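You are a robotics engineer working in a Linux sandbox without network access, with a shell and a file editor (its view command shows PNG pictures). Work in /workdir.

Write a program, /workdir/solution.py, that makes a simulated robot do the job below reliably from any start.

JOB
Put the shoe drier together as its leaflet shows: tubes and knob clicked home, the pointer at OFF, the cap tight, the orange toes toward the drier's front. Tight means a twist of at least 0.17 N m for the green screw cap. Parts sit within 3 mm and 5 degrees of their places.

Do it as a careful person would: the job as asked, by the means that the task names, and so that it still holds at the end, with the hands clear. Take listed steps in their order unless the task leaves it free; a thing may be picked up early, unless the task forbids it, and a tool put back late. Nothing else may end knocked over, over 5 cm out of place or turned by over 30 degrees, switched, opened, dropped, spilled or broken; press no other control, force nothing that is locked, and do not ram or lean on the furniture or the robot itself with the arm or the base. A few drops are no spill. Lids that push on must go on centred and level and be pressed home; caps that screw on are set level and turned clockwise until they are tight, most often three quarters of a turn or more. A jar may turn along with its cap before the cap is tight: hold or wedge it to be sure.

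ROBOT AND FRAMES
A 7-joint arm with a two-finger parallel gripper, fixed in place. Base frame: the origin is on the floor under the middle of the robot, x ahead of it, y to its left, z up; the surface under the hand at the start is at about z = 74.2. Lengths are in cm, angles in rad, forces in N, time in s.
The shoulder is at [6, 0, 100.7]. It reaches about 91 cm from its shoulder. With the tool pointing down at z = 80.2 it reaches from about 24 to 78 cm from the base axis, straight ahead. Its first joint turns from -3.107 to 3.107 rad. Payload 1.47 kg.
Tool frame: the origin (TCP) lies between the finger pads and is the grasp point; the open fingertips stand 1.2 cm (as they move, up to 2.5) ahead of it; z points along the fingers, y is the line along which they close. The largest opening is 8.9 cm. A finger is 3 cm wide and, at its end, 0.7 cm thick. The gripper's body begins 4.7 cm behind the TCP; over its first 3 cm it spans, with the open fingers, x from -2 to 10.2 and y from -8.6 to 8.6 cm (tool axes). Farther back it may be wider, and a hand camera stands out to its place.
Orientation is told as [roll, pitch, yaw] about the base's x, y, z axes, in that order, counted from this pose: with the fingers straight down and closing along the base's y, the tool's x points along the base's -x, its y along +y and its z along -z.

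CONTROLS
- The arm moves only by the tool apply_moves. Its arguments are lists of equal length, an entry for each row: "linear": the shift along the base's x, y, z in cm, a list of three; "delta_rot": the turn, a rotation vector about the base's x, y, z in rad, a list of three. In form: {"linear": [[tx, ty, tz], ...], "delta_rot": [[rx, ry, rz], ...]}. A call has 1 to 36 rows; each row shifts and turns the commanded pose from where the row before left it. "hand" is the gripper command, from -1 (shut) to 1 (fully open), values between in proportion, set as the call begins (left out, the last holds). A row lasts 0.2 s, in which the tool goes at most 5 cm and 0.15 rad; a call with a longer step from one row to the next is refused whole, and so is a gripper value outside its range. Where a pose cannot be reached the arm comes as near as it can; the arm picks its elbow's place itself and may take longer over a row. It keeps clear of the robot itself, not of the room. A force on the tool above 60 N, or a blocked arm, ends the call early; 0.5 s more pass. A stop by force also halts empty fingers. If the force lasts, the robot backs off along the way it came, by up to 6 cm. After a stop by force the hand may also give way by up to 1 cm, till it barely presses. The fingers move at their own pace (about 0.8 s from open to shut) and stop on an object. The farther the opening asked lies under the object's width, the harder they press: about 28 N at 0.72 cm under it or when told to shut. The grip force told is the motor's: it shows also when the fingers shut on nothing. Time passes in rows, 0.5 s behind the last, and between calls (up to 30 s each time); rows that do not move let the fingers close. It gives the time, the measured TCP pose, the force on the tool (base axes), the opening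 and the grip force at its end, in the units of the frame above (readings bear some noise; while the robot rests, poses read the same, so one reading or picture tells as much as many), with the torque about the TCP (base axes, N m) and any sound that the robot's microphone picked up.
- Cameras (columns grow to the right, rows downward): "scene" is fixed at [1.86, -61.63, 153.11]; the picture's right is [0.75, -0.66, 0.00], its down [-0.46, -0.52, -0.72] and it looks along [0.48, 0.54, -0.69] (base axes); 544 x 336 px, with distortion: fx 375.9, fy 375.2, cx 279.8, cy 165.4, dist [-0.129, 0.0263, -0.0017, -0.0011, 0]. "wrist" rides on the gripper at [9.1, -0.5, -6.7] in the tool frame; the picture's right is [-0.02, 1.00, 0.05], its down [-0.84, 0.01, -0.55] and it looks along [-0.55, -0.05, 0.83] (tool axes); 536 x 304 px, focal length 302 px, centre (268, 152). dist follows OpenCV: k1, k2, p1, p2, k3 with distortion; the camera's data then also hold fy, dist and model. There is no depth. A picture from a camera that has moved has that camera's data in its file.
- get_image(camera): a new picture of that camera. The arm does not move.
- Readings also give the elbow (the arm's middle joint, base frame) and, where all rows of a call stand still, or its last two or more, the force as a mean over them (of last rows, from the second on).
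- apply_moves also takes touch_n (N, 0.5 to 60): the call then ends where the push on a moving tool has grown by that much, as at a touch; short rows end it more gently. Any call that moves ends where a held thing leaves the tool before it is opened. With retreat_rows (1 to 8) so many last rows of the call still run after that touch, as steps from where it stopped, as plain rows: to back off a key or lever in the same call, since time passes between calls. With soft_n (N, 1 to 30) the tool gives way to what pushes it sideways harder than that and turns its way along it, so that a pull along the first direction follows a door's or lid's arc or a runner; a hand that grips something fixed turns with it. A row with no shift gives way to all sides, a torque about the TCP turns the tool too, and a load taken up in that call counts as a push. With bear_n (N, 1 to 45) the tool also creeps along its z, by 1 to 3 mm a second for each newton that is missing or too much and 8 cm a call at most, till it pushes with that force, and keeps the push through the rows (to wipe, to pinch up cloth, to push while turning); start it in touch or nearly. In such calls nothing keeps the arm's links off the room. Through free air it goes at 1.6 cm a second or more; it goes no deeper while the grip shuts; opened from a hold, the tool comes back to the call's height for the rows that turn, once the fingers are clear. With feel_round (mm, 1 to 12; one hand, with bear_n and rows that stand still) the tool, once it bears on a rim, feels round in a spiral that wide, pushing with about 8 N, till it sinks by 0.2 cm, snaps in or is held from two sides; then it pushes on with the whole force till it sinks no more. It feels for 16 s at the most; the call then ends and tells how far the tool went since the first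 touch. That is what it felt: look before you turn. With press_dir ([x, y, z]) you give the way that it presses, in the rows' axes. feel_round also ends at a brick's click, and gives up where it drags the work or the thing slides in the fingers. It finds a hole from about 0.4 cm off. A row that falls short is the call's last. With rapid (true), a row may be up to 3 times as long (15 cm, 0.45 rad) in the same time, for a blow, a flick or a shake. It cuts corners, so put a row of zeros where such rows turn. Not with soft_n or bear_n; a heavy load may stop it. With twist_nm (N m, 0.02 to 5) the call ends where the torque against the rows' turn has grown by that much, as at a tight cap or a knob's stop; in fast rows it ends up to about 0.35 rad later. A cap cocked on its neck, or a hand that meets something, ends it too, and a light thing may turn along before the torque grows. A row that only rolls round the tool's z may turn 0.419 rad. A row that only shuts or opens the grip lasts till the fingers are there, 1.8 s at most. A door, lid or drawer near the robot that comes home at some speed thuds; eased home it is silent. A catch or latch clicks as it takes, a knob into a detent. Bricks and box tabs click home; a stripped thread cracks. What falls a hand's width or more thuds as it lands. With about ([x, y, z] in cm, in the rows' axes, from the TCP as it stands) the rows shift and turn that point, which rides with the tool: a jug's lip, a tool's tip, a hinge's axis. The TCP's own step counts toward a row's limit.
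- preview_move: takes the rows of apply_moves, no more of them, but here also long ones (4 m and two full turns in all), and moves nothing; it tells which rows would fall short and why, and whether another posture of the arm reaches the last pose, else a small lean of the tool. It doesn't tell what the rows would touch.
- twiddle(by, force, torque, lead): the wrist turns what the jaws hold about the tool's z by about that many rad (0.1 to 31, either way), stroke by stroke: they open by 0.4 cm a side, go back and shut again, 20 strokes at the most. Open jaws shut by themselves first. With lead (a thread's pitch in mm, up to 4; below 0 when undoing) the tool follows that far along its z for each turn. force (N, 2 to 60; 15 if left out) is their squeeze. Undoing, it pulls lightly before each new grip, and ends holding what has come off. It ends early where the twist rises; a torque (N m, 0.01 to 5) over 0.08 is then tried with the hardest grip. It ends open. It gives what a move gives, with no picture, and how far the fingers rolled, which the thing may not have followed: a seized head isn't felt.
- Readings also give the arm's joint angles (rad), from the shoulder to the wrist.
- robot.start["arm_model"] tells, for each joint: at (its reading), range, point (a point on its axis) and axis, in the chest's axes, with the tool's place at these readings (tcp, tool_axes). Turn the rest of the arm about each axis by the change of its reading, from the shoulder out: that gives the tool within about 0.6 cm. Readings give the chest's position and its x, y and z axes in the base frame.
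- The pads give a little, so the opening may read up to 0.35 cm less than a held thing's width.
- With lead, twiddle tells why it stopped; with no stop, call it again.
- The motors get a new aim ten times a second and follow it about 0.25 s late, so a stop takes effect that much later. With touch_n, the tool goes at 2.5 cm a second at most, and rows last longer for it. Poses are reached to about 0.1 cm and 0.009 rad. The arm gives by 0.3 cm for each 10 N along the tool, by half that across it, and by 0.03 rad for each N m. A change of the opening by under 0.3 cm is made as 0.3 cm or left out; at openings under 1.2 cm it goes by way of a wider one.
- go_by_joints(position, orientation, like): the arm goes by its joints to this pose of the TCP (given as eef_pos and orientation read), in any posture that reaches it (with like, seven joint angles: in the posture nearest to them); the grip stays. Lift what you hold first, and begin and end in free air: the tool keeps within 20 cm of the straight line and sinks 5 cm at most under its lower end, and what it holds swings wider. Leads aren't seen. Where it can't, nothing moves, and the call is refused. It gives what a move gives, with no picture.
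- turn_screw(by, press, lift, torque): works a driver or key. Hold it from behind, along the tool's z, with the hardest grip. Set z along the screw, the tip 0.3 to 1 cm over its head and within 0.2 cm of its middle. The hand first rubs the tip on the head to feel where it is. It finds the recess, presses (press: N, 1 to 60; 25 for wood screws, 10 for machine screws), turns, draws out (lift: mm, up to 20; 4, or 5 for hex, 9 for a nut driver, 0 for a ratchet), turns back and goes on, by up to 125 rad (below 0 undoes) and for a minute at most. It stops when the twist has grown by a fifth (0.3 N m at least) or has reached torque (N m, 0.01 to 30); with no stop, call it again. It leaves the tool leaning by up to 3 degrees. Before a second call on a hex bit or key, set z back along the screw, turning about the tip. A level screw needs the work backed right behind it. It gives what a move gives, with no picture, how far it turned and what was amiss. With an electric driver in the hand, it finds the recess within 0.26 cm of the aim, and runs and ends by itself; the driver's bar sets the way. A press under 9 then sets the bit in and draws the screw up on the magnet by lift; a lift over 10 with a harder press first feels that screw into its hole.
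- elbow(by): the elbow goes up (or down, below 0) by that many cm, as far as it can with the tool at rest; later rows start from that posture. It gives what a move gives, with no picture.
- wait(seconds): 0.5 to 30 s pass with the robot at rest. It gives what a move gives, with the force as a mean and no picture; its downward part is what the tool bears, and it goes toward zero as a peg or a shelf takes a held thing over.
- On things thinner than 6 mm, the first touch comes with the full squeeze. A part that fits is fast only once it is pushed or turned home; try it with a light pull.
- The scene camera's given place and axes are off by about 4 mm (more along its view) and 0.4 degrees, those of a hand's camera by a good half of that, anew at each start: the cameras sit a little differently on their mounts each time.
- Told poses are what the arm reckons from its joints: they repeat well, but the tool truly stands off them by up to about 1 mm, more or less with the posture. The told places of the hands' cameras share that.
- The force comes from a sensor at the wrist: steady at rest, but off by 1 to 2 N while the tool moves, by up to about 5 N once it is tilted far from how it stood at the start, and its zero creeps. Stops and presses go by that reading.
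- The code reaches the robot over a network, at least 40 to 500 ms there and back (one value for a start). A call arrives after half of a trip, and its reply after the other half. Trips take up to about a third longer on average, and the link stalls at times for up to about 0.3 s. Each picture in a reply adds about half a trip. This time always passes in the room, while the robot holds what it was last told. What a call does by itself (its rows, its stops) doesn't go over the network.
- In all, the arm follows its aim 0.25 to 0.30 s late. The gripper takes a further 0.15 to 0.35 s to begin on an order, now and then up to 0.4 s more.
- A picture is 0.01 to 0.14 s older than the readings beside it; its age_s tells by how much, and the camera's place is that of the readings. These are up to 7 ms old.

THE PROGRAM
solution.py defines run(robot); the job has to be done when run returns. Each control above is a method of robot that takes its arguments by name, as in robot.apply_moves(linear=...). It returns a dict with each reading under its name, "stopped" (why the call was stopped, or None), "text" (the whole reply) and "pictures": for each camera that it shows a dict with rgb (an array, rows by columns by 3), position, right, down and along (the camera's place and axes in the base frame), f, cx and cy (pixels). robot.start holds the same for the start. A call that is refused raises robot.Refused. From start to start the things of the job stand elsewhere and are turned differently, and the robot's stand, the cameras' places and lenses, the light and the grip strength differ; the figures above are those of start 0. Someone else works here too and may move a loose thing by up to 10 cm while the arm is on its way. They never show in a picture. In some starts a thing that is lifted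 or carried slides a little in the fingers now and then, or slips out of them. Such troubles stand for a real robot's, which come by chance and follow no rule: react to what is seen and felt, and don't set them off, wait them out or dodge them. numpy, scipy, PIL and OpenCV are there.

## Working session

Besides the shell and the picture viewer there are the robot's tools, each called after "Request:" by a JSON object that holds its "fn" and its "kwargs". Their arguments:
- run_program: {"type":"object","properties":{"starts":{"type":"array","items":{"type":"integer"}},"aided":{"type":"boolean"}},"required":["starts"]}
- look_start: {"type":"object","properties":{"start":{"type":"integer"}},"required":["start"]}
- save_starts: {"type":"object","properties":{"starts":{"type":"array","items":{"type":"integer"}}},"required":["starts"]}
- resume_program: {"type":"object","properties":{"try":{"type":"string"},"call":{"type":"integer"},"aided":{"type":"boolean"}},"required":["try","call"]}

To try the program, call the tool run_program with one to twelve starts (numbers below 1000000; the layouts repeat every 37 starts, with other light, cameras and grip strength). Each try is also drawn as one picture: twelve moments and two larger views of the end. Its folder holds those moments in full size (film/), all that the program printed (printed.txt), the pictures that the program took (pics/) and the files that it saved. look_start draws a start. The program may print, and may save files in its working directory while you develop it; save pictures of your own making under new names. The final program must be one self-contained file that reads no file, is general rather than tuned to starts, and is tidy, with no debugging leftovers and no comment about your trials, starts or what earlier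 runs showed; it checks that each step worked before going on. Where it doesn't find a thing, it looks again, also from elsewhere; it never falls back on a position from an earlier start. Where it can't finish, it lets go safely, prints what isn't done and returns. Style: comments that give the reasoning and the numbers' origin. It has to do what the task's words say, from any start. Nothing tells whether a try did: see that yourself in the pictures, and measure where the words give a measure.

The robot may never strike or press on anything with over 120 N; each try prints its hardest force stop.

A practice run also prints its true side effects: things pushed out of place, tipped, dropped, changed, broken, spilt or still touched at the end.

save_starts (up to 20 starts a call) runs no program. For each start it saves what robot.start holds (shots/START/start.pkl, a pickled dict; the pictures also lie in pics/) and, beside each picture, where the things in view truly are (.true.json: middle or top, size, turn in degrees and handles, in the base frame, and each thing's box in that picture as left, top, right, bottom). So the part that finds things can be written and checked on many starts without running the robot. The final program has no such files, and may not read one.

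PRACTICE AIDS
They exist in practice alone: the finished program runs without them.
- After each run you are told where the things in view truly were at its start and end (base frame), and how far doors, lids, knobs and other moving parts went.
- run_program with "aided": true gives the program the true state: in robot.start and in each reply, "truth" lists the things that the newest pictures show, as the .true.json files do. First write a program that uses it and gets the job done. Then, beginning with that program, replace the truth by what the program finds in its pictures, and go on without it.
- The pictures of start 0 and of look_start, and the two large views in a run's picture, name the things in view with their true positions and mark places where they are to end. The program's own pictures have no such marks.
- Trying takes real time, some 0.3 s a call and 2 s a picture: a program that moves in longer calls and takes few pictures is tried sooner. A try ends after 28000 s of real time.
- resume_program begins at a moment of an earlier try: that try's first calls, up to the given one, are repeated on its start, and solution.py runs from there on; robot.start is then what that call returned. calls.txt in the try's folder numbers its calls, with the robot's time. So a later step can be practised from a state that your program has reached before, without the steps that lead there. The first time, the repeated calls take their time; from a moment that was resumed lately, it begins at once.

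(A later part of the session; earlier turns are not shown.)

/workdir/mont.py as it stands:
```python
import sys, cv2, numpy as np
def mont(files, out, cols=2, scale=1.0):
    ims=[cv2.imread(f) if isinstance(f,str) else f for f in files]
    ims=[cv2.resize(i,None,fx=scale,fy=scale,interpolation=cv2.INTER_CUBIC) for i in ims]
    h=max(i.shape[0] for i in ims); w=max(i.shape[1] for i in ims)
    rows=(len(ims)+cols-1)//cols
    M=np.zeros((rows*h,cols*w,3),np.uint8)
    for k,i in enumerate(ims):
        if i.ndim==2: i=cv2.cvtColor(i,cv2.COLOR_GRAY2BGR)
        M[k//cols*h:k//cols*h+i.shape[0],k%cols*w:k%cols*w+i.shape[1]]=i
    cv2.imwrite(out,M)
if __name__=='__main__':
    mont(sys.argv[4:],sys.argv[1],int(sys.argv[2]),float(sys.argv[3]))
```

Request:
{"fn": "run_program", "kwargs": {"starts": [0,2,3,4,5,6,8,13,19,21,24,34], "aided": true}}

```text
start 0: the program ran to its end; ended at 31 s after 29 calls; force stops 0; side effects: none; picture: runs/007_start0/film.png
truly, at the start (base frame, cm): shoe drier base middle [54.1, -11.5, 77.6], turned -120.0 degrees; orange shoe nozzle middle [67.6, 23.7, 78.2], turned -74.0 degrees; blue glove nozzle middle [36.2, -1.4, 78.0], turned 69.0 degrees; orange shoe nozzle middle [34.7, -8.2, 78.2], turned 165.0 degrees; blue glove nozzle middle [40.7, -38.6, 78.7], turned 68.0 degrees; air filter middle [36.3, -26.8, 77.8], turned 67.0 degrees; cedar scent block middle [46.6, 38.2, 75.9], turned -48.0 degrees; long air tube middle [55.5, 24.6, 81.5], turned 103.0 degrees; short air tube middle [51.7, -32.9, 79.2], turned 70.0 degrees; long air tube middle [57.7, 15.5, 81.5], turned 101.0 degrees; short air tube middle [48.2, -41.6, 79.2], turned 68.0 degrees; green screw cap middle [40.4, 13.7, 77.4],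 turned 37.0 degrees; black timer knob middle [32.5, -33.0, 76.9], turned -30.0 degrees; packing insert middle [48.2, 18.1, 75.2], turned -77.0 degrees; air freshener can middle [53.1, 52.8, 85.0], turned -42.0 degrees
truly, at the end (base frame, cm): shoe drier base middle [54.1, -11.5, 77.6], turned -120.0 degrees; orange shoe nozzle middle [67.6, 23.7, 78.2], turned -74.0 degrees; blue glove nozzle middle [36.2, -1.4, 78.0], turned 69.0 degrees; orange shoe nozzle middle [34.7, -8.2, 78.2], turned 165.0 degrees; blue glove nozzle middle [40.7, -38.6, 78.7], turned 68.0 degrees; air filter middle [36.3, -26.8, 77.8], turned 67.0 degrees; cedar scent block middle [46.6, 38.2, 75.9], turned -48.0 degrees; long air tube middle [55.5, 24.6, 81.5], turned 103.0 degrees; short air tube middle [51.7, -32.9, 79.2], turned 70.0 degrees; long air tube middle [57.7, 15.5, 81.5], turned 101.0 degrees; short air tube middle [48.2, -41.6, 79.2], turned 68.0 degrees; green screw cap middle [40.4, 13.7, 77.4], turned 37.0 degrees; black timer knob middle [32.5, -33.0, 76.9], turned -30.0 degrees; shoe drier leaflet middle [83.3, -12.5, 87.5], turned -111.0 degrees; packing insert middle [48.2, 18.1, 75.2], turned -77.0 degrees; packing insert middle [42.0, -34.1, 75.2], turned -112.0 degrees
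truly, parts that move: card box lid flap turns from 90 (shut) to 0 (open) degrees: 0 at the start, 0 to 0 on the way, 0 at the end; card box left lid wing turns from 90 (shut) to 0 (open) degrees: 0 at the start, 0 to 0 on the way, 0 at the end
refused it found no way there; nothing moved
refused it found no way there; nothing moved

start 2: the program ran to its end; ended at 39 s after 31 calls; force stops 0; side effects: none; picture: runs/007_start2/film.png
truly, at the start (base frame, cm): shoe drier base middle [43.3, 39.4, 78.3], turned -82.0 degrees; orange shoe nozzle middle [13.5, 68.2, 79.0], turned 39.0 degrees; blue glove nozzle middle [32.7, 26.1, 78.7], turned 104.0 degrees; orange shoe nozzle middle [23.6, 31.7, 79.0], turned -26.0 degrees; blue glove nozzle middle [39.6, 0.3, 78.7], turned -70.0 degrees; air filter middle [48.0, 11.8, 78.6], turned 142.0 degrees; cedar scent block middle [7.7, 44.2, 76.7], turned 57.0 degrees; long air tube middle [30.9, 56.2, 82.4], turned -56.0 degrees; short air tube middle [25.6, 64.1, 80.0], turned -56.0 degrees; long air tube middle [65.8, 19.4, 82.4], turned -35.0 degrees; short air tube middle [58.2, 25.2, 80.0], turned -38.0 degrees; green screw cap middle [14.9, 45.2, 78.2], turned 5.0 degrees; black timer knob middle [54.6, 7.2, 77.7], turned -59.0 degrees; packing insert middle [56.7, 15.3, 75.9], turned -38.0 degrees
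truly, at the end (base frame, cm): shoe drier base middle [43.3, 39.4, 78.3], turned -82.0 degrees; orange shoe nozzle middle [13.5, 68.2, 79.0], turned 39.0 degrees; blue glove nozzle middle [32.7, 26.1, 78.7], turned 104.0 degrees; orange shoe nozzle middle [23.6, 31.7, 79.0], turned -26.0 degrees; blue glove nozzle middle [39.6, 0.3, 78.7], turned -70.0 degrees; air filter middle [48.0, 11.8, 78.6], turned 142.0 degrees; cedar scent block middle [7.7, 44.2, 76.7], turned 57.0 degrees; long air tube middle [30.9, 56.2, 82.4], turned -56.0 degrees; short air tube middle [25.6, 64.1, 80.0], turned -56.0 degrees; long air tube middle [65.8, 19.4, 82.4], turned -35.0 degrees; short air tube middle [58.2, 25.2, 80.0], turned -38.0 degrees; green screw cap middle [14.9, 45.2, 78.2], turned 5.0 degrees; black timer knob middle [54.6, 7.2, 77.7], turned -59.0 degrees; packing insert middle [21.0, 55.2, 75.9], turned -56.0 degrees; shoe drier leaflet middle [64.3, 61.3, 88.2], turned -55.0 degrees; packing insert middle [56.7, 15.3, 75.9], turned -38.0 degrees
truly, parts that move: card box left lid wing turns from 90 (shut) to 0 (open) degrees: 0 at the start, 0 to 0 on the way, 0 at the end; card box lid flap turns from 90 (shut) to 0 (open) degrees: 0 at the start, 0 to 0 on the way, 0 at the end; card box left back ear turns from 90 (shut) to 0 (open) degrees: 0 at the start, 0 to 0 on the way, 0 at the end

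start 3: the program ran to its end; ended at 34 s after 30 calls; force stops 0; side effects: none; picture: runs/007_start3/film.png
truly, at the start (base frame, cm): shoe drier base middle [48.7, -0.8, 76.9], turned -104.0 degrees; orange shoe nozzle middle [50.6, 47.4, 77.6], turned -146.0 degrees; blue glove nozzle middle [49.8, 22.8, 78.2], turned 90.0 degrees; orange shoe nozzle middle [33.6, -1.1, 77.6], turned 162.0 degrees; blue glove nozzle middle [42.3, -34.5, 78.2], turned 67.0 degrees; air filter middle [37.6, -20.9, 77.2], turned 67.0 degrees; cedar scent block middle [30.4, 25.6, 75.0], turned 91.0 degrees; long air tube middle [59.1, 33.4, 81.4], turned 90.0 degrees; short air tube middle [50.8, -38.1, 78.7], turned -113.0 degrees; long air tube middle [59.1, 22.7, 81.4], turned -91.0 degrees; short air tube middle [55.0, -28.3, 78.7], turned 67.0 degrees; green screw cap middle [37.8, 21.8, 76.7], turned -105.0 degrees; black timer knob middle [34.3, -29.6, 76.2], turned -161.0 degrees; packing insert middle [43.9, -29.4, 74.1], turned -113.0 degrees
truly, at the end (base frame, cm): shoe drier base middle [48.7, -0.8, 76.9], turned -104.0 degrees; orange shoe nozzle middle [50.6, 47.4, 77.6], turned -146.0 degrees; blue glove nozzle middle [49.8, 22.8, 78.2], turned 90.0 degrees; orange shoe nozzle middle [33.6, -1.1, 77.6], turned 162.0 degrees; blue glove nozzle middle [42.3, -34.5, 78.2], turned 67.0 degrees; air filter middle [37.6, -20.9, 77.2], turned 67.0 degrees; cedar scent block middle [30.4, 25.6, 75.0], turned 91.0 degrees; long air tube middle [59.1, 33.4, 81.4], turned 90.0 degrees; short air tube middle [50.8, -38.1, 78.7], turned -113.0 degrees; long air tube middle [59.1, 22.7, 81.4], turned -91.0 degrees; short air tube middle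 [55.0, -28.3, 78.7], turned 67.0 degrees; green screw cap middle [37.8, 21.8, 76.7], turned -105.0 degrees; black timer knob middle [34.3, -29.6, 76.2], turned -161.0 degrees; packing insert middle [49.3, 28.1, 74.1], turned -90.0 degrees; shoe drier leaflet middle [80.4, 2.6, 86.3], turned -87.0 degrees
truly, parts that move: card box left lid wing turns from 90 (shut) to 0 (open) degrees: 0 at the start, 0 to 0 on the way, 0 at the end; card box lid flap turns from 90 (shut) to 0 (open) degrees: 0 at the start, 0 to 0 on the way, 0 at the end
refused it found no way there; nothing moved

start 4: the program ran to its end; ended at 35 s after 30 calls; force stops 0; side effects: none; picture: runs/007_start4/film.png
truly, at the start (base frame, cm): shoe drier base middle [58.3, 0.2, 76.9], turned 83.0 degrees; orange shoe nozzle middle [53.9, 44.6, 77.6], turned -83.0 degrees; blue glove nozzle middle [36.3, 5.1, 77.3], turned -140.0 degrees; orange shoe nozzle middle [74.2, -27.9, 77.6], turned 94.0 degrees; blue glove nozzle middle [32.0, -26.5, 77.3], turned -103.0 degrees; air filter middle [42.3, -21.7, 77.2], turned 82.0 degrees; cedar scent block middle [30.2, 7.8, 75.0], turned -178.0 degrees; long air tube middle [56.4, 34.4, 81.4], turned 101.0 degrees; short air tube middle [58.5, 23.8, 78.7], turned 101.0 degrees; long air tube middle [59.7, -35.0, 81.4], turned 82.0 degrees; short air tube middle [61.2, -24.3, 78.7], turned 82.0 degrees; green screw cap middle [38.9, 21.2, 76.7], turned -137.0 degrees; black timer knob middle [39.8, -31.4, 76.2], turned 170.0 degrees; packing insert middle [47.8, 27.2, 74.1], turned -79.0 degrees
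truly, at the end (base frame, cm): shoe drier base middle [58.3, 0.2, 76.9], turned 83.0 degrees; orange shoe nozzle middle [53.9, 44.6, 77.6], turned -83.0 degrees; blue glove nozzle middle [36.3, 5.1, 77.3], turned -140.0 degrees; orange shoe nozzle middle [74.2, -27.9, 77.6], turned 94.0 degrees; blue glove nozzle middle [32.0, -26.5, 77.3], turned -103.0 degrees; air filter middle [42.3, -21.7, 77.2], turned 82.0 degrees; cedar scent block middle [30.2, 7.8, 75.0], turned -178.0 degrees; long air tube middle [56.4, 34.4, 81.4], turned 101.0 degrees; short air tube middle [58.5, 23.8, 78.7], turned 101.0 degrees; long air tube middle [59.7, -35.0, 81.4], turned 82.0 degrees; short air tube middle [61.2, -24.3, 78.7], turned 82.0 degrees; green screw cap middle [38.9, 21.2, 76.7], turned -137.0 degrees; black timer knob middle [39.8, -31.4, 76.2], turned 170.0 degrees; shoe drier leaflet middle [82.8, -0.6, 86.3], turned -92.0 degrees; packing insert middle [47.8, 27.2, 74.1], turned -79.0 degrees
truly, parts that move: card box lid flap turns from 90 (shut) to 0 (open) degrees: 0 at the start, 0 to 0 on the way, 0 at the end; card box left lid wing turns from 90 (shut) to 0 (open) degrees: 0 at the start, 0 to 0 on the way, 0 at the end
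refused it found no way there; nothing moved

start 5: the program ran to its end; ended at 41 s after 31 calls; force stops 0; side effects: none; picture: runs/007_start5/film.png
truly, at the start (base frame, cm): shoe drier base middle [41.4, 45.3, 77.1], turned -36.0 degrees; orange shoe nozzle middle [5.8, 68.7, 77.7], turned 33.0 degrees; blue glove nozzle middle [34.0, 70.2, 77.5], turned -47.0 degrees; orange shoe nozzle middle [31.9, 35.1, 77.7], turned 117.0 degrees; blue glove nozzle middle [60.5, 40.8, 77.5], turned 154.0 degrees; air filter middle [43.1, 20.3, 77.3], turned 129.0 degrees; cedar scent block middle [22.4, 37.3, 75.4], turned 119.0 degrees; long air tube middle [62.1, 23.5, 81.1], turned 129.0 degrees; short air tube middle [23.4, 67.3, 78.7], turned -39.0 degrees; long air tube middle [56.1, 30.9, 81.1], turned 129.0 degrees; short air tube middle [30.7, 61.3, 78.7], turned -39.0 degrees; green screw cap middle [18.7, 48.3, 76.9], turned 0.0 degrees; black timer knob middle [48.3, 15.3, 76.4], turned -146.0 degrees; oven cleaner can middle [73.2, 6.8, 84.5], turned -1.0 degrees; packing insert middle [52.3, 21.7, 74.6], turned -51.0 degrees
truly, at the end (base frame, cm): shoe drier base middle [41.4, 45.3, 77.1], turned -36.0 degrees; orange shoe nozzle middle [5.8, 68.7, 77.7], turned 33.0 degrees; blue glove nozzle middle [34.0, 70.2, 77.5], turned -47.0 degrees; orange shoe nozzle middle [31.9, 35.1, 77.7], turned 117.0 degrees; blue glove nozzle middle [60.5, 40.8, 77.5], turned 154.0 degrees; air filter middle [43.1, 20.3, 77.3], turned 129.0 degrees; cedar scent block middle [22.4, 37.3, 75.4], turned 119.0 degrees; long air tube middle [62.1, 23.5, 81.1], turned 129.0 degrees; short air tube middle [23.4, 67.3, 78.7], turned -39.0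 degrees; long air tube middle [56.1, 30.9, 81.1], turned 129.0 degrees; short air tube middle [30.7, 61.3, 78.7], turned -39.0 degrees; green screw cap middle [18.7, 48.3, 76.9], turned 0.0 degrees; black timer knob middle [48.3, 15.3, 76.4], turned -146.0 degrees; packing insert middle [21.5, 57.6, 74.6], turned -39.0 degrees; packing insert middle [52.3, 21.7, 74.6], turned -51.0 degrees; shoe drier leaflet middle [63.6, 68.2, 87.0], turned -55.0 degrees
truly, parts that move: card box left lid wing turns from 90 (shut) to 0 (open) degrees: 0 at the start, 0 to 0 on the way, 0 at the end; card box lid flap turns from 90 (shut) to 0 (open) degrees: 0 at the start, 0 to 0 on the way, 0 at the end

start 6: the program ran to its end; ended at 40 s after 31 calls; force stops 0; side effects: none; picture: runs/007_start6/film.png
truly, at the start (base frame, cm): shoe drier base middle [50.5, 43.0, 78.3], turned -67.0 degrees; orange shoe nozzle middle [14.8, 71.4, 78.9], turned -41.0 degrees; blue glove nozzle middle [31.5, 38.0, 78.7], turned -7.0 degrees; orange shoe nozzle middle [40.3, 33.5, 78.9], turned -164.0 degrees; blue glove nozzle middle [72.0, 6.4, 78.7], turned 122.0 degrees; air filter middle [31.9, 58.5, 78.5], turned -50.0 degrees; cedar scent block middle [46.5, 65.1, 76.6], turned 122.0 degrees; long air tube middle [13.0, 55.0, 82.2], turned -51.0 degrees; short air tube middle [49.5, 11.0, 79.9], turned -46.0 degrees; long air tube middle [19.0, 47.7, 82.2], turned -50.0 degrees; short air tube middle [56.3, 4.5, 79.9], turned -43.0 degrees; green screw cap middle [63.6, 21.5, 78.1], turned -107.0 degrees; black timer knob middle [27.5, 64.0, 77.6], turned -57.0 degrees; packing insert middle [22.7, 56.9, 75.8], turned 130.0 degrees
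truly, at the end (base frame, cm): shoe drier base middle [50.5, 43.0, 78.3], turned -67.0 degrees; blue glove nozzle middle [31.5, 38.0, 78.7], turned -7.0 degrees; orange shoe nozzle middle [40.3, 33.5, 78.9], turned -164.0 degrees; blue glove nozzle middle [72.0, 6.4, 78.7], turned 122.0 degrees; air filter middle [31.9, 58.5, 78.5], turned -50.0 degrees; cedar scent block middle [46.5, 65.1, 76.6], turned 122.0 degrees; short air tube middle [49.5, 11.0, 79.9], turned -46.0 degrees; short air tube middle [56.3, 4.5, 79.9], turned -43.0 degrees; green screw cap middle [63.6, 21.5, 78.1], turned -107.0 degrees; shoe drier leaflet middle [68.7, 65.4, 88.1], turned -59.0 degrees; packing insert middle [22.7, 56.9, 75.8], turned 130.0 degrees
truly, parts that move: card box lid flap turns from 90 (shut) to 0 (open) degrees: 0 at the start, 0 to 0 on the way, 0 at the end; card box left lid wing turns from 90 (shut) to 0 (open) degrees: 0 at the start, 0 to 0 on the way, 0 at the end; card box left back ear turns from 90 (shut) to 0 (open) degrees: 0 at the start, 0 to 0 on the way, 0 at the end

start 8: the program ran to its end; ended at 39 s after 31 calls; force stops 0; side effects: none; picture: runs/007_start8/film.png
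truly, at the start (base frame, cm): shoe drier base middle [42.4, 47.7, 78.1], turned -25.0 degrees; orange shoe nozzle middle [7.4, 68.0, 78.8], turned 42.0 degrees; blue glove nozzle middle [24.0, 38.0, 78.6], turned -126.0 degrees; orange shoe nozzle middle [35.3, 30.9, 78.8], turned -174.0 degrees; blue glove nozzle middle [62.5, 43.9, 78.6], turned 146.0 degrees; air filter middle [47.6, 19.8, 78.4], turned 134.0 degrees; cedar scent block middle [18.3, 35.7, 76.3], turned -33.0 degrees; long air tube middle [20.1, 70.6, 82.5], turned 141.0 degrees; short air tube middle [61.0, 32.6, 79.9], turned -47.0 degrees; long air tube middle [68.3, 25.1, 82.5], turned -46.0 degrees; short air tube middle [28.2, 64.0, 79.9], turned 142.0 degrees; green screw cap middle [14.9, 48.6, 77.9], turned 149.0 degrees; black timer knob middle [55.1, 14.5, 77.4], turned -4.0 degrees; packing insert middle [57.7, 22.2, 75.4], turned -46.0 degrees
truly, at the end (base frame, cm): shoe drier base middle [42.4, 47.7, 78.1], turned -25.0 degrees; orange shoe nozzle middle [7.4, 68.0, 78.8], turned 42.0 degrees; blue glove nozzle middle [24.0, 38.0, 78.6], turned -126.0 degrees; orange shoe nozzle middle [35.3, 30.9, 78.8], turned -174.0 degrees; blue glove nozzle middle [62.5, 43.9, 78.6], turned 146.0 degrees; air filter middle [47.6, 19.8, 78.4], turned 134.0 degrees; cedar scent block middle [18.3, 35.7, 76.3], turned -33.0 degrees; long air tube middle [20.1, 70.6, 82.5], turned 141.0 degrees; short air tube middle [61.0, 32.6, 79.9], turned -47.0 degrees; long air tube middle [68.3, 25.1, 82.5], turned -46.0 degrees; short air tube middle [28.2, 64.0, 79.9], turned 142.0 degrees; green screw cap middle [14.9, 48.6, 77.9], turned 149.0 degrees; black timer knob middle [55.1, 14.5,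 77.4], turned -4.0 degrees; shoe drier leaflet middle [55.3, 70.5, 87.6], turned -44.0 degrees; packing insert middle [18.1, 59.8, 75.4], turned -39.0 degrees
truly, parts that move: card box left lid wing turns from 90 (shut) to 0 (open) degrees: 0 at the start, 0 to 0 on the way, 0 at the end; card box lid flap turns from 90 (shut) to 0 (open) degrees: 0 at the start, 0 to 0 on the way, 0 at the end

start 13: the program ran to its end; ended at 36 s after 31 calls; force stops 0; side effects: none; picture: runs/007_start13/film.png
truly, at the start (base frame, cm): shoe drier base middle [39.8, 42.1, 78.4], turned -26.0 degrees; orange shoe nozzle middle [24.0, 73.2, 79.1], turned 36.0 degrees; blue glove nozzle middle [6.1, 37.0, 78.8], turned -87.0 degrees; orange shoe nozzle middle [51.1, 18.3, 79.9], turned -22.0 degrees; blue glove nozzle middle [73.7, 31.9, 78.8], turned -90.0 degrees; air filter middle [48.1, 10.8, 78.6], turned 158.0 degrees; cedar scent block middle [16.4, 33.9, 76.5], turned 130.0 degrees; long air tube middle [64.6, 23.9, 82.8], turned -23.0 degrees; short air tube middle [23.7, 59.1, 80.2], turned 142.0 degrees; long air tube middle [55.0, 27.8, 82.8], turned 158.0 degrees; short air tube middle [15.5, 65.5, 80.2], turned -37.0 degrees; green screw cap middle [12.4, 41.9, 78.2], turned 152.0 degrees; black timer knob middle [56.9, 5.5, 77.7], turned 145.0 degrees; packing insert middle [56.2, 17.0, 75.7], turned -22.0 degrees; air freshener can middle [30.5, 22.6, 85.4], turned -48.0 degrees
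truly, at the end (base frame, cm): shoe drier base middle [39.8, 42.1, 78.4], turned -26.0 degrees; orange shoe nozzle middle [24.0, 73.2, 79.1], turned 36.0 degrees; blue glove nozzle middle [6.1, 37.0, 78.8], turned -87.0 degrees; orange shoe nozzle middle [51.1, 18.3, 79.9], turned -22.0 degrees; blue glove nozzle middle [73.7, 31.9, 78.8], turned -90.0 degrees; air filter middle [48.1, 10.8, 78.6], turned 158.0 degrees; cedar scent block middle [16.4, 33.9, 76.5], turned 130.0 degrees; long air tube middle [64.6, 23.9, 82.8], turned -23.0 degrees; short air tube middle [23.7, 59.1, 80.2], turned 142.0 degrees; long air tube middle [55.0, 27.8, 82.8], turned 158.0 degrees; short air tube middle [15.5, 65.5, 80.2], turned -37.0 degrees; green screw cap middle [12.4, 41.9, 78.2], turned 152.0 degrees; black timer knob middle [56.9, 5.5, 77.7], turned 145.0 degrees; air freshener can middle [30.5, 22.6, 85.4], turned -48.0 degrees; packing insert middle [13.8, 54.7, 75.7], turned -38.0 degrees; shoe drier leaflet middle [55.5, 67.7, 87.9], turned -33.0 degrees
truly, parts that move: card box left lid wing turns from 90 (shut) to 0 (open) degrees: 0 at the start, 0 to 0 on the way, 0 at the end; card box left back ear turns from 90 (shut) to 0 (open) degrees: 0 at the start, 0 to 0 on the way, 0 at the end; card box lid flap turns from 90 (shut) to 0 (open) degrees: 0 at the start, 0 to 0 on the way, 0 at the end

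start 19: the program ran to its end; ended at 33 s after 31 calls; force stops 0; side effects: none; picture: runs/007_start19/film.png
truly, at the start (base frame, cm): shoe drier base middle [33.2, 45.4, 76.5], turned -139.0 degrees; orange shoe nozzle middle [20.7, 75.1, 77.1], turned 48.0 degrees; blue glove nozzle middle [18.7, 50.4, 76.9], turned 97.0 degrees; orange shoe nozzle middle [22.4, 32.9, 77.1], turned -19.0 degrees; blue glove nozzle middle [52.4, 47.0, 76.9], turned -108.0 degrees; air filter middle [45.3, 19.7, 76.7], turned 139.0 degrees; cedar scent block middle [1.9, 44.2, 74.8], turned -46.0 degrees; long air tube middle [14.1, 69.1, 80.4], turned -26.0 degrees; short air tube middle [5.8, 73.1, 78.1], turned -26.0 degrees; long air tube middle [55.8, 32.3, 80.4], turned 140.0 degrees; short air tube middle [62.9, 26.3, 78.1], turned 140.0 degrees; green screw cap middle [5.3, 53.5, 76.3], turned -48.0 degrees; black timer knob middle [52.3, 11.8, 75.8], turned 18.0 degrees; packing insert middle [53.9, 22.8, 74.1], turned -40.0 degrees; air freshener can middle [66.5, 45.8, 83.9], turned 52.0 degrees
truly, at the end (base frame, cm): shoe drier base middle [33.2, 45.4, 76.5], turned -139.0 degrees; orange shoe nozzle middle [20.7, 75.1, 77.1], turned 48.0 degrees; blue glove nozzle middle [18.7, 50.4, 76.9], turned 97.0 degrees; orange shoe nozzle middle [22.4, 32.9, 77.1], turned -19.0 degrees; blue glove nozzle middle [52.4, 47.0, 76.9], turned -108.0 degrees; air filter middle [45.3, 19.7, 76.7], turned 139.0 degrees; cedar scent block middle [1.9, 44.2, 74.8], turned -46.0 degrees; long air tube middle [14.1, 69.1, 80.4], turned -26.0 degrees; short air tube middle [5.8, 73.1, 78.1], turned -26.0 degrees; long air tube middle [55.8, 32.3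, 80.4], turned 140.0 degrees; short air tube middle [62.9, 26.3, 78.1], turned 140.0 degrees; green screw cap middle [5.3, 53.5, 76.3], turned -48.0 degrees; black timer knob middle [52.3, 11.8, 75.8], turned 18.0 degrees; packing insert middle [6.3, 63.4, 74.1], turned -26.0 degrees
truly, parts that move: card box left lid wing turns from 90 (shut) to 0 (open) degrees: 0 at the start, 0 to 0 on the way, 0 at the end; card box left back ear turns from 90 (shut) to 0 (open) degrees: 0 at the start, 0 to 0 on the way, 0 at the end; card box lid flap turns from 90 (shut) to 0 (open) degrees: 0 at the start, 0 to 0 on the way, 0 at the end

start 21: the program ran to its end; ended at 40 s after 30 calls; force stops 0; side effects: none; picture: runs/007_start21/film.png
truly, at the start (base frame, cm): shoe drier base middle [53.9, 2.8, 76.7], turned -12.0 degrees; orange shoe nozzle middle [58.1, 47.9, 77.4], turned 53.0 degrees; blue glove nozzle middle [34.2, 1.0, 77.2], turned 101.0 degrees; orange shoe nozzle middle [44.4, 33.1, 78.2], turned -66.0 degrees; blue glove nozzle middle [49.6, 24.4, 78.0], turned -68.0 degrees; air filter middle [37.2, 29.9, 77.0], turned 114.0 degrees; cedar scent block middle [70.7, 30.6, 75.0], turned 84.0 degrees; long air tube middle [59.2, -18.3, 81.0], turned 101.0 degrees; short air tube middle [53.6, 37.2, 78.5], turned -67.0 degrees; long air tube middle [61.1, -28.2, 81.0], turned 101.0 degrees; short air tube middle [57.6, 28.0, 78.5], turned 114.0 degrees; green screw cap middle [41.4, -31.0, 76.6], turned -77.0 degrees; black timer knob middle [42.6, 21.4, 76.1], turned -5.0 degrees; packing insert middle [47.1, 28.8, 74.1], turned -66.0 degrees
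truly, at the end (base frame, cm): shoe drier base middle [53.9, 2.8, 76.7], turned -12.0 degrees; orange shoe nozzle middle [58.1, 47.9, 77.4], turned 53.0 degrees; blue glove nozzle middle [34.2, 1.0, 77.2], turned 101.0 degrees; orange shoe nozzle middle [44.4, 33.1, 78.2], turned -66.0 degrees; blue glove nozzle middle [49.6, 24.4, 78.0], turned -68.0 degrees; air filter middle [37.2, 29.9, 77.0], turned 114.0 degrees; cedar scent block middle [70.7, 30.6, 75.0], turned 84.0 degrees; long air tube middle [59.2, -18.3, 81.0], turned 101.0 degrees; short air tube middle [53.6, 37.2, 78.5], turned -67.0 degrees; long air tube middle [61.1, -28.2, 81.0], turned 101.0 degrees; short air tube middle [57.6, 28.0, 78.5], turned 114.0 degrees; green screw cap middle [41.4, -31.0, 76.6], turned -77.0 degrees; black timer knob middle [42.6, 21.4, 76.1], turned -5.0 degrees; packing insert middle [47.1, 28.8, 74.1], turned -66.0 degrees; shoe drier leaflet middle [86.1, 3.0, 86.4], turned -88.0 degrees
truly, parts that move: card box lid flap turns from 90 (shut) to 0 (open) degrees: 0 at the start, 0 to 0 on the way, 0 at the end; card box left lid wing turns from 90 (shut) to 0 (open) degrees: 0 at the start, 0 to 0 on the way, 0 at the end
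refused it found no way there; nothing moved

start 24: the program ran to its end; ended at 38 s after 31 calls; force stops 0; side effects: none; picture: runs/007_start24/film.png
truly, at the start (base frame, cm): shoe drier base middle [39.9, 43.0, 78.1], turned -24.0 degrees; orange shoe nozzle middle [18.0, 34.9, 78.8], turned -166.0 degrees; blue glove nozzle middle [17.5, 58.0, 79.4], turned 156.0 degrees; orange shoe nozzle middle [69.1, 40.4, 78.8], turned -118.0 degrees; blue glove nozzle middle [77.6, 47.6, 78.6], turned -66.0 degrees; air filter middle [46.6, 15.9, 78.4], turned -39.0 degrees; cedar scent block middle [10.1, 39.1, 76.3], turned 167.0 degrees; long air tube middle [11.5, 70.6, 82.5], turned 156.0 degrees; short air tube middle [21.1, 66.4, 79.9], turned 156.0 degrees; long air tube middle [66.3, 23.8, 82.5], turned -39.0 degrees; short air tube middle [58.2, 30.3, 79.9], turned -39.0 degrees; green screw cap middle [12.3, 47.1, 77.9], turned -146.0 degrees; black timer knob middle [52.4, 8.4, 77.4], turned -29.0 degrees; packing insert middle [56.2, 19.5, 75.4], turned -39.0 degrees; packing insert middle [12.5, 59.7, 75.4], turned -24.0 degrees
truly, at the end (base frame, cm): shoe drier base middle [39.9, 43.0, 78.1], turned -24.0 degrees; orange shoe nozzle middle [18.0, 34.9, 78.8], turned -166.0 degrees; blue glove nozzle middle [17.5, 58.0, 79.4], turned 156.0 degrees; orange shoe nozzle middle [69.1, 40.4, 78.8], turned -118.0 degrees; blue glove nozzle middle [77.6, 47.6, 78.6], turned -66.0 degrees; air filter middle [46.6, 15.9, 78.4], turned -39.0 degrees; cedar scent block middle [10.1, 39.1, 76.3], turned 167.0 degrees; long air tube middle [11.5, 70.6, 82.5], turned 156.0 degrees; short air tube middle [21.1, 66.4, 79.9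], turned 156.0 degrees; long air tube middle [66.3, 23.8, 82.5], turned -39.0 degrees; short air tube middle [58.2, 30.3, 79.9], turned -39.0 degrees; green screw cap middle [12.3, 47.1, 77.9], turned -146.0 degrees; black timer knob middle [52.4, 8.4, 77.4], turned -29.0 degrees; packing insert middle [12.5, 59.7, 75.4], turned -24.0 degrees; shoe drier leaflet middle [55.0, 73.5, 87.6], turned -20.0 degrees
truly, parts that move: card box lid flap turns from 90 (shut) to 0 (open) degrees: 0 at the start, 0 to 0 on the way, 0 at the end; card box left lid wing turns from 90 (shut) to 0 (open) degrees: 0 at the start, 0 to 0 on the way, 0 at the end; card box left back ear turns from 90 (shut) to 0 (open) degrees: 0 at the start, 0 to 0 on the way, 0 at the end

start 34: the program ran to its end; ended at 41 s after 31 calls; force stops 0; side effects: none; picture: runs/007_start34/film.png
truly, at the start (base frame, cm): shoe drier base middle [42.1, 43.6, 76.8], turned -59.0 degrees; orange shoe nozzle middle [29.3, 36.0, 77.4], turned -105.0 degrees; blue glove nozzle middle [58.2, 45.7, 77.2], turned -148.0 degrees; orange shoe nozzle middle [36.6, 30.8, 77.4], turned 120.0 degrees; blue glove nozzle middle [69.1, 15.3, 77.2], turned -78.0 degrees; air filter middle [47.1, 22.0, 77.1], turned 132.0 degrees; cedar scent block middle [9.8, 40.8, 75.1], turned 176.0 degrees; long air tube middle [66.3, 26.2, 80.9], turned 131.0 degrees; short air tube middle [27.6, 63.1, 78.5], turned 138.0 degrees; long air tube middle [59.9, 33.5, 80.9], turned 132.0 degrees; short air tube middle [20.4, 69.6, 78.5], turned 139.0 degrees; green screw cap middle [18.3, 50.6, 76.6], turned -138.0 degrees; black timer knob middle [52.1, 15.6, 76.1], turned 89.0 degrees; packing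 insert middle [56.5, 23.9, 74.3], turned -48.0 degrees; laundry detergent middle [73.2, -6.4, 87.6], turned 147.0 degrees
truly, at the end (base frame, cm): shoe drier base middle [42.1, 43.6, 76.8], turned -59.0 degrees; orange shoe nozzle middle [29.3, 36.0, 77.4], turned -105.0 degrees; blue glove nozzle middle [58.2, 45.7, 77.2], turned -148.0 degrees; orange shoe nozzle middle [36.6, 30.8, 77.4], turned 120.0 degrees; blue glove nozzle middle [69.1, 15.3, 77.2], turned -78.0 degrees; air filter middle [47.1, 22.0, 77.1], turned 132.0 degrees; cedar scent block middle [9.8, 40.8, 75.1], turned 176.0 degrees; long air tube middle [66.3, 26.2, 80.9], turned 131.0 degrees; short air tube middle [27.6, 63.1, 78.5], turned 138.0 degrees; long air tube middle [59.9, 33.5, 80.9], turned 132.0 degrees; short air tube middle [20.4, 69.6, 78.5], turned 139.0 degrees; green screw cap middle [18.3, 50.6, 76.6], turned -138.0 degrees; black timer knob middle [52.1, 15.6, 76.1], turned 89.0 degrees; packing insert middle [18.1, 59.7, 74.3], turned -42.0 degrees; shoe drier leaflet middle [66.8, 59.0, 86.6], turned -45.0 degrees; air freshener can middle [38.1, 77.9, 84.1], turned -85.0 degrees
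truly, parts that move: card box left lid wing turns from 90 (shut) to 0 (open) degrees: 0 at the start, 0 to 0 on the way, 0 at the end; card box lid flap turns from 90 (shut) to 0 (open) degrees: 0 at the start, 0 to 0 on the way, 0 at the end
```

```bash
cd /workdir; ls runs; python3 mont.py v/a.png 4 0.9 $(ls runs/*_start13/pics/*wrist.png | tail -15)
```

```text
002_start1
004_start9
005_start9
006_start9
007_start0
007_start13
007_start19
007_start2
007_start21
007_start24
007_start3
007_start34
007_start4
007_start5
007_start6
007_start8
```

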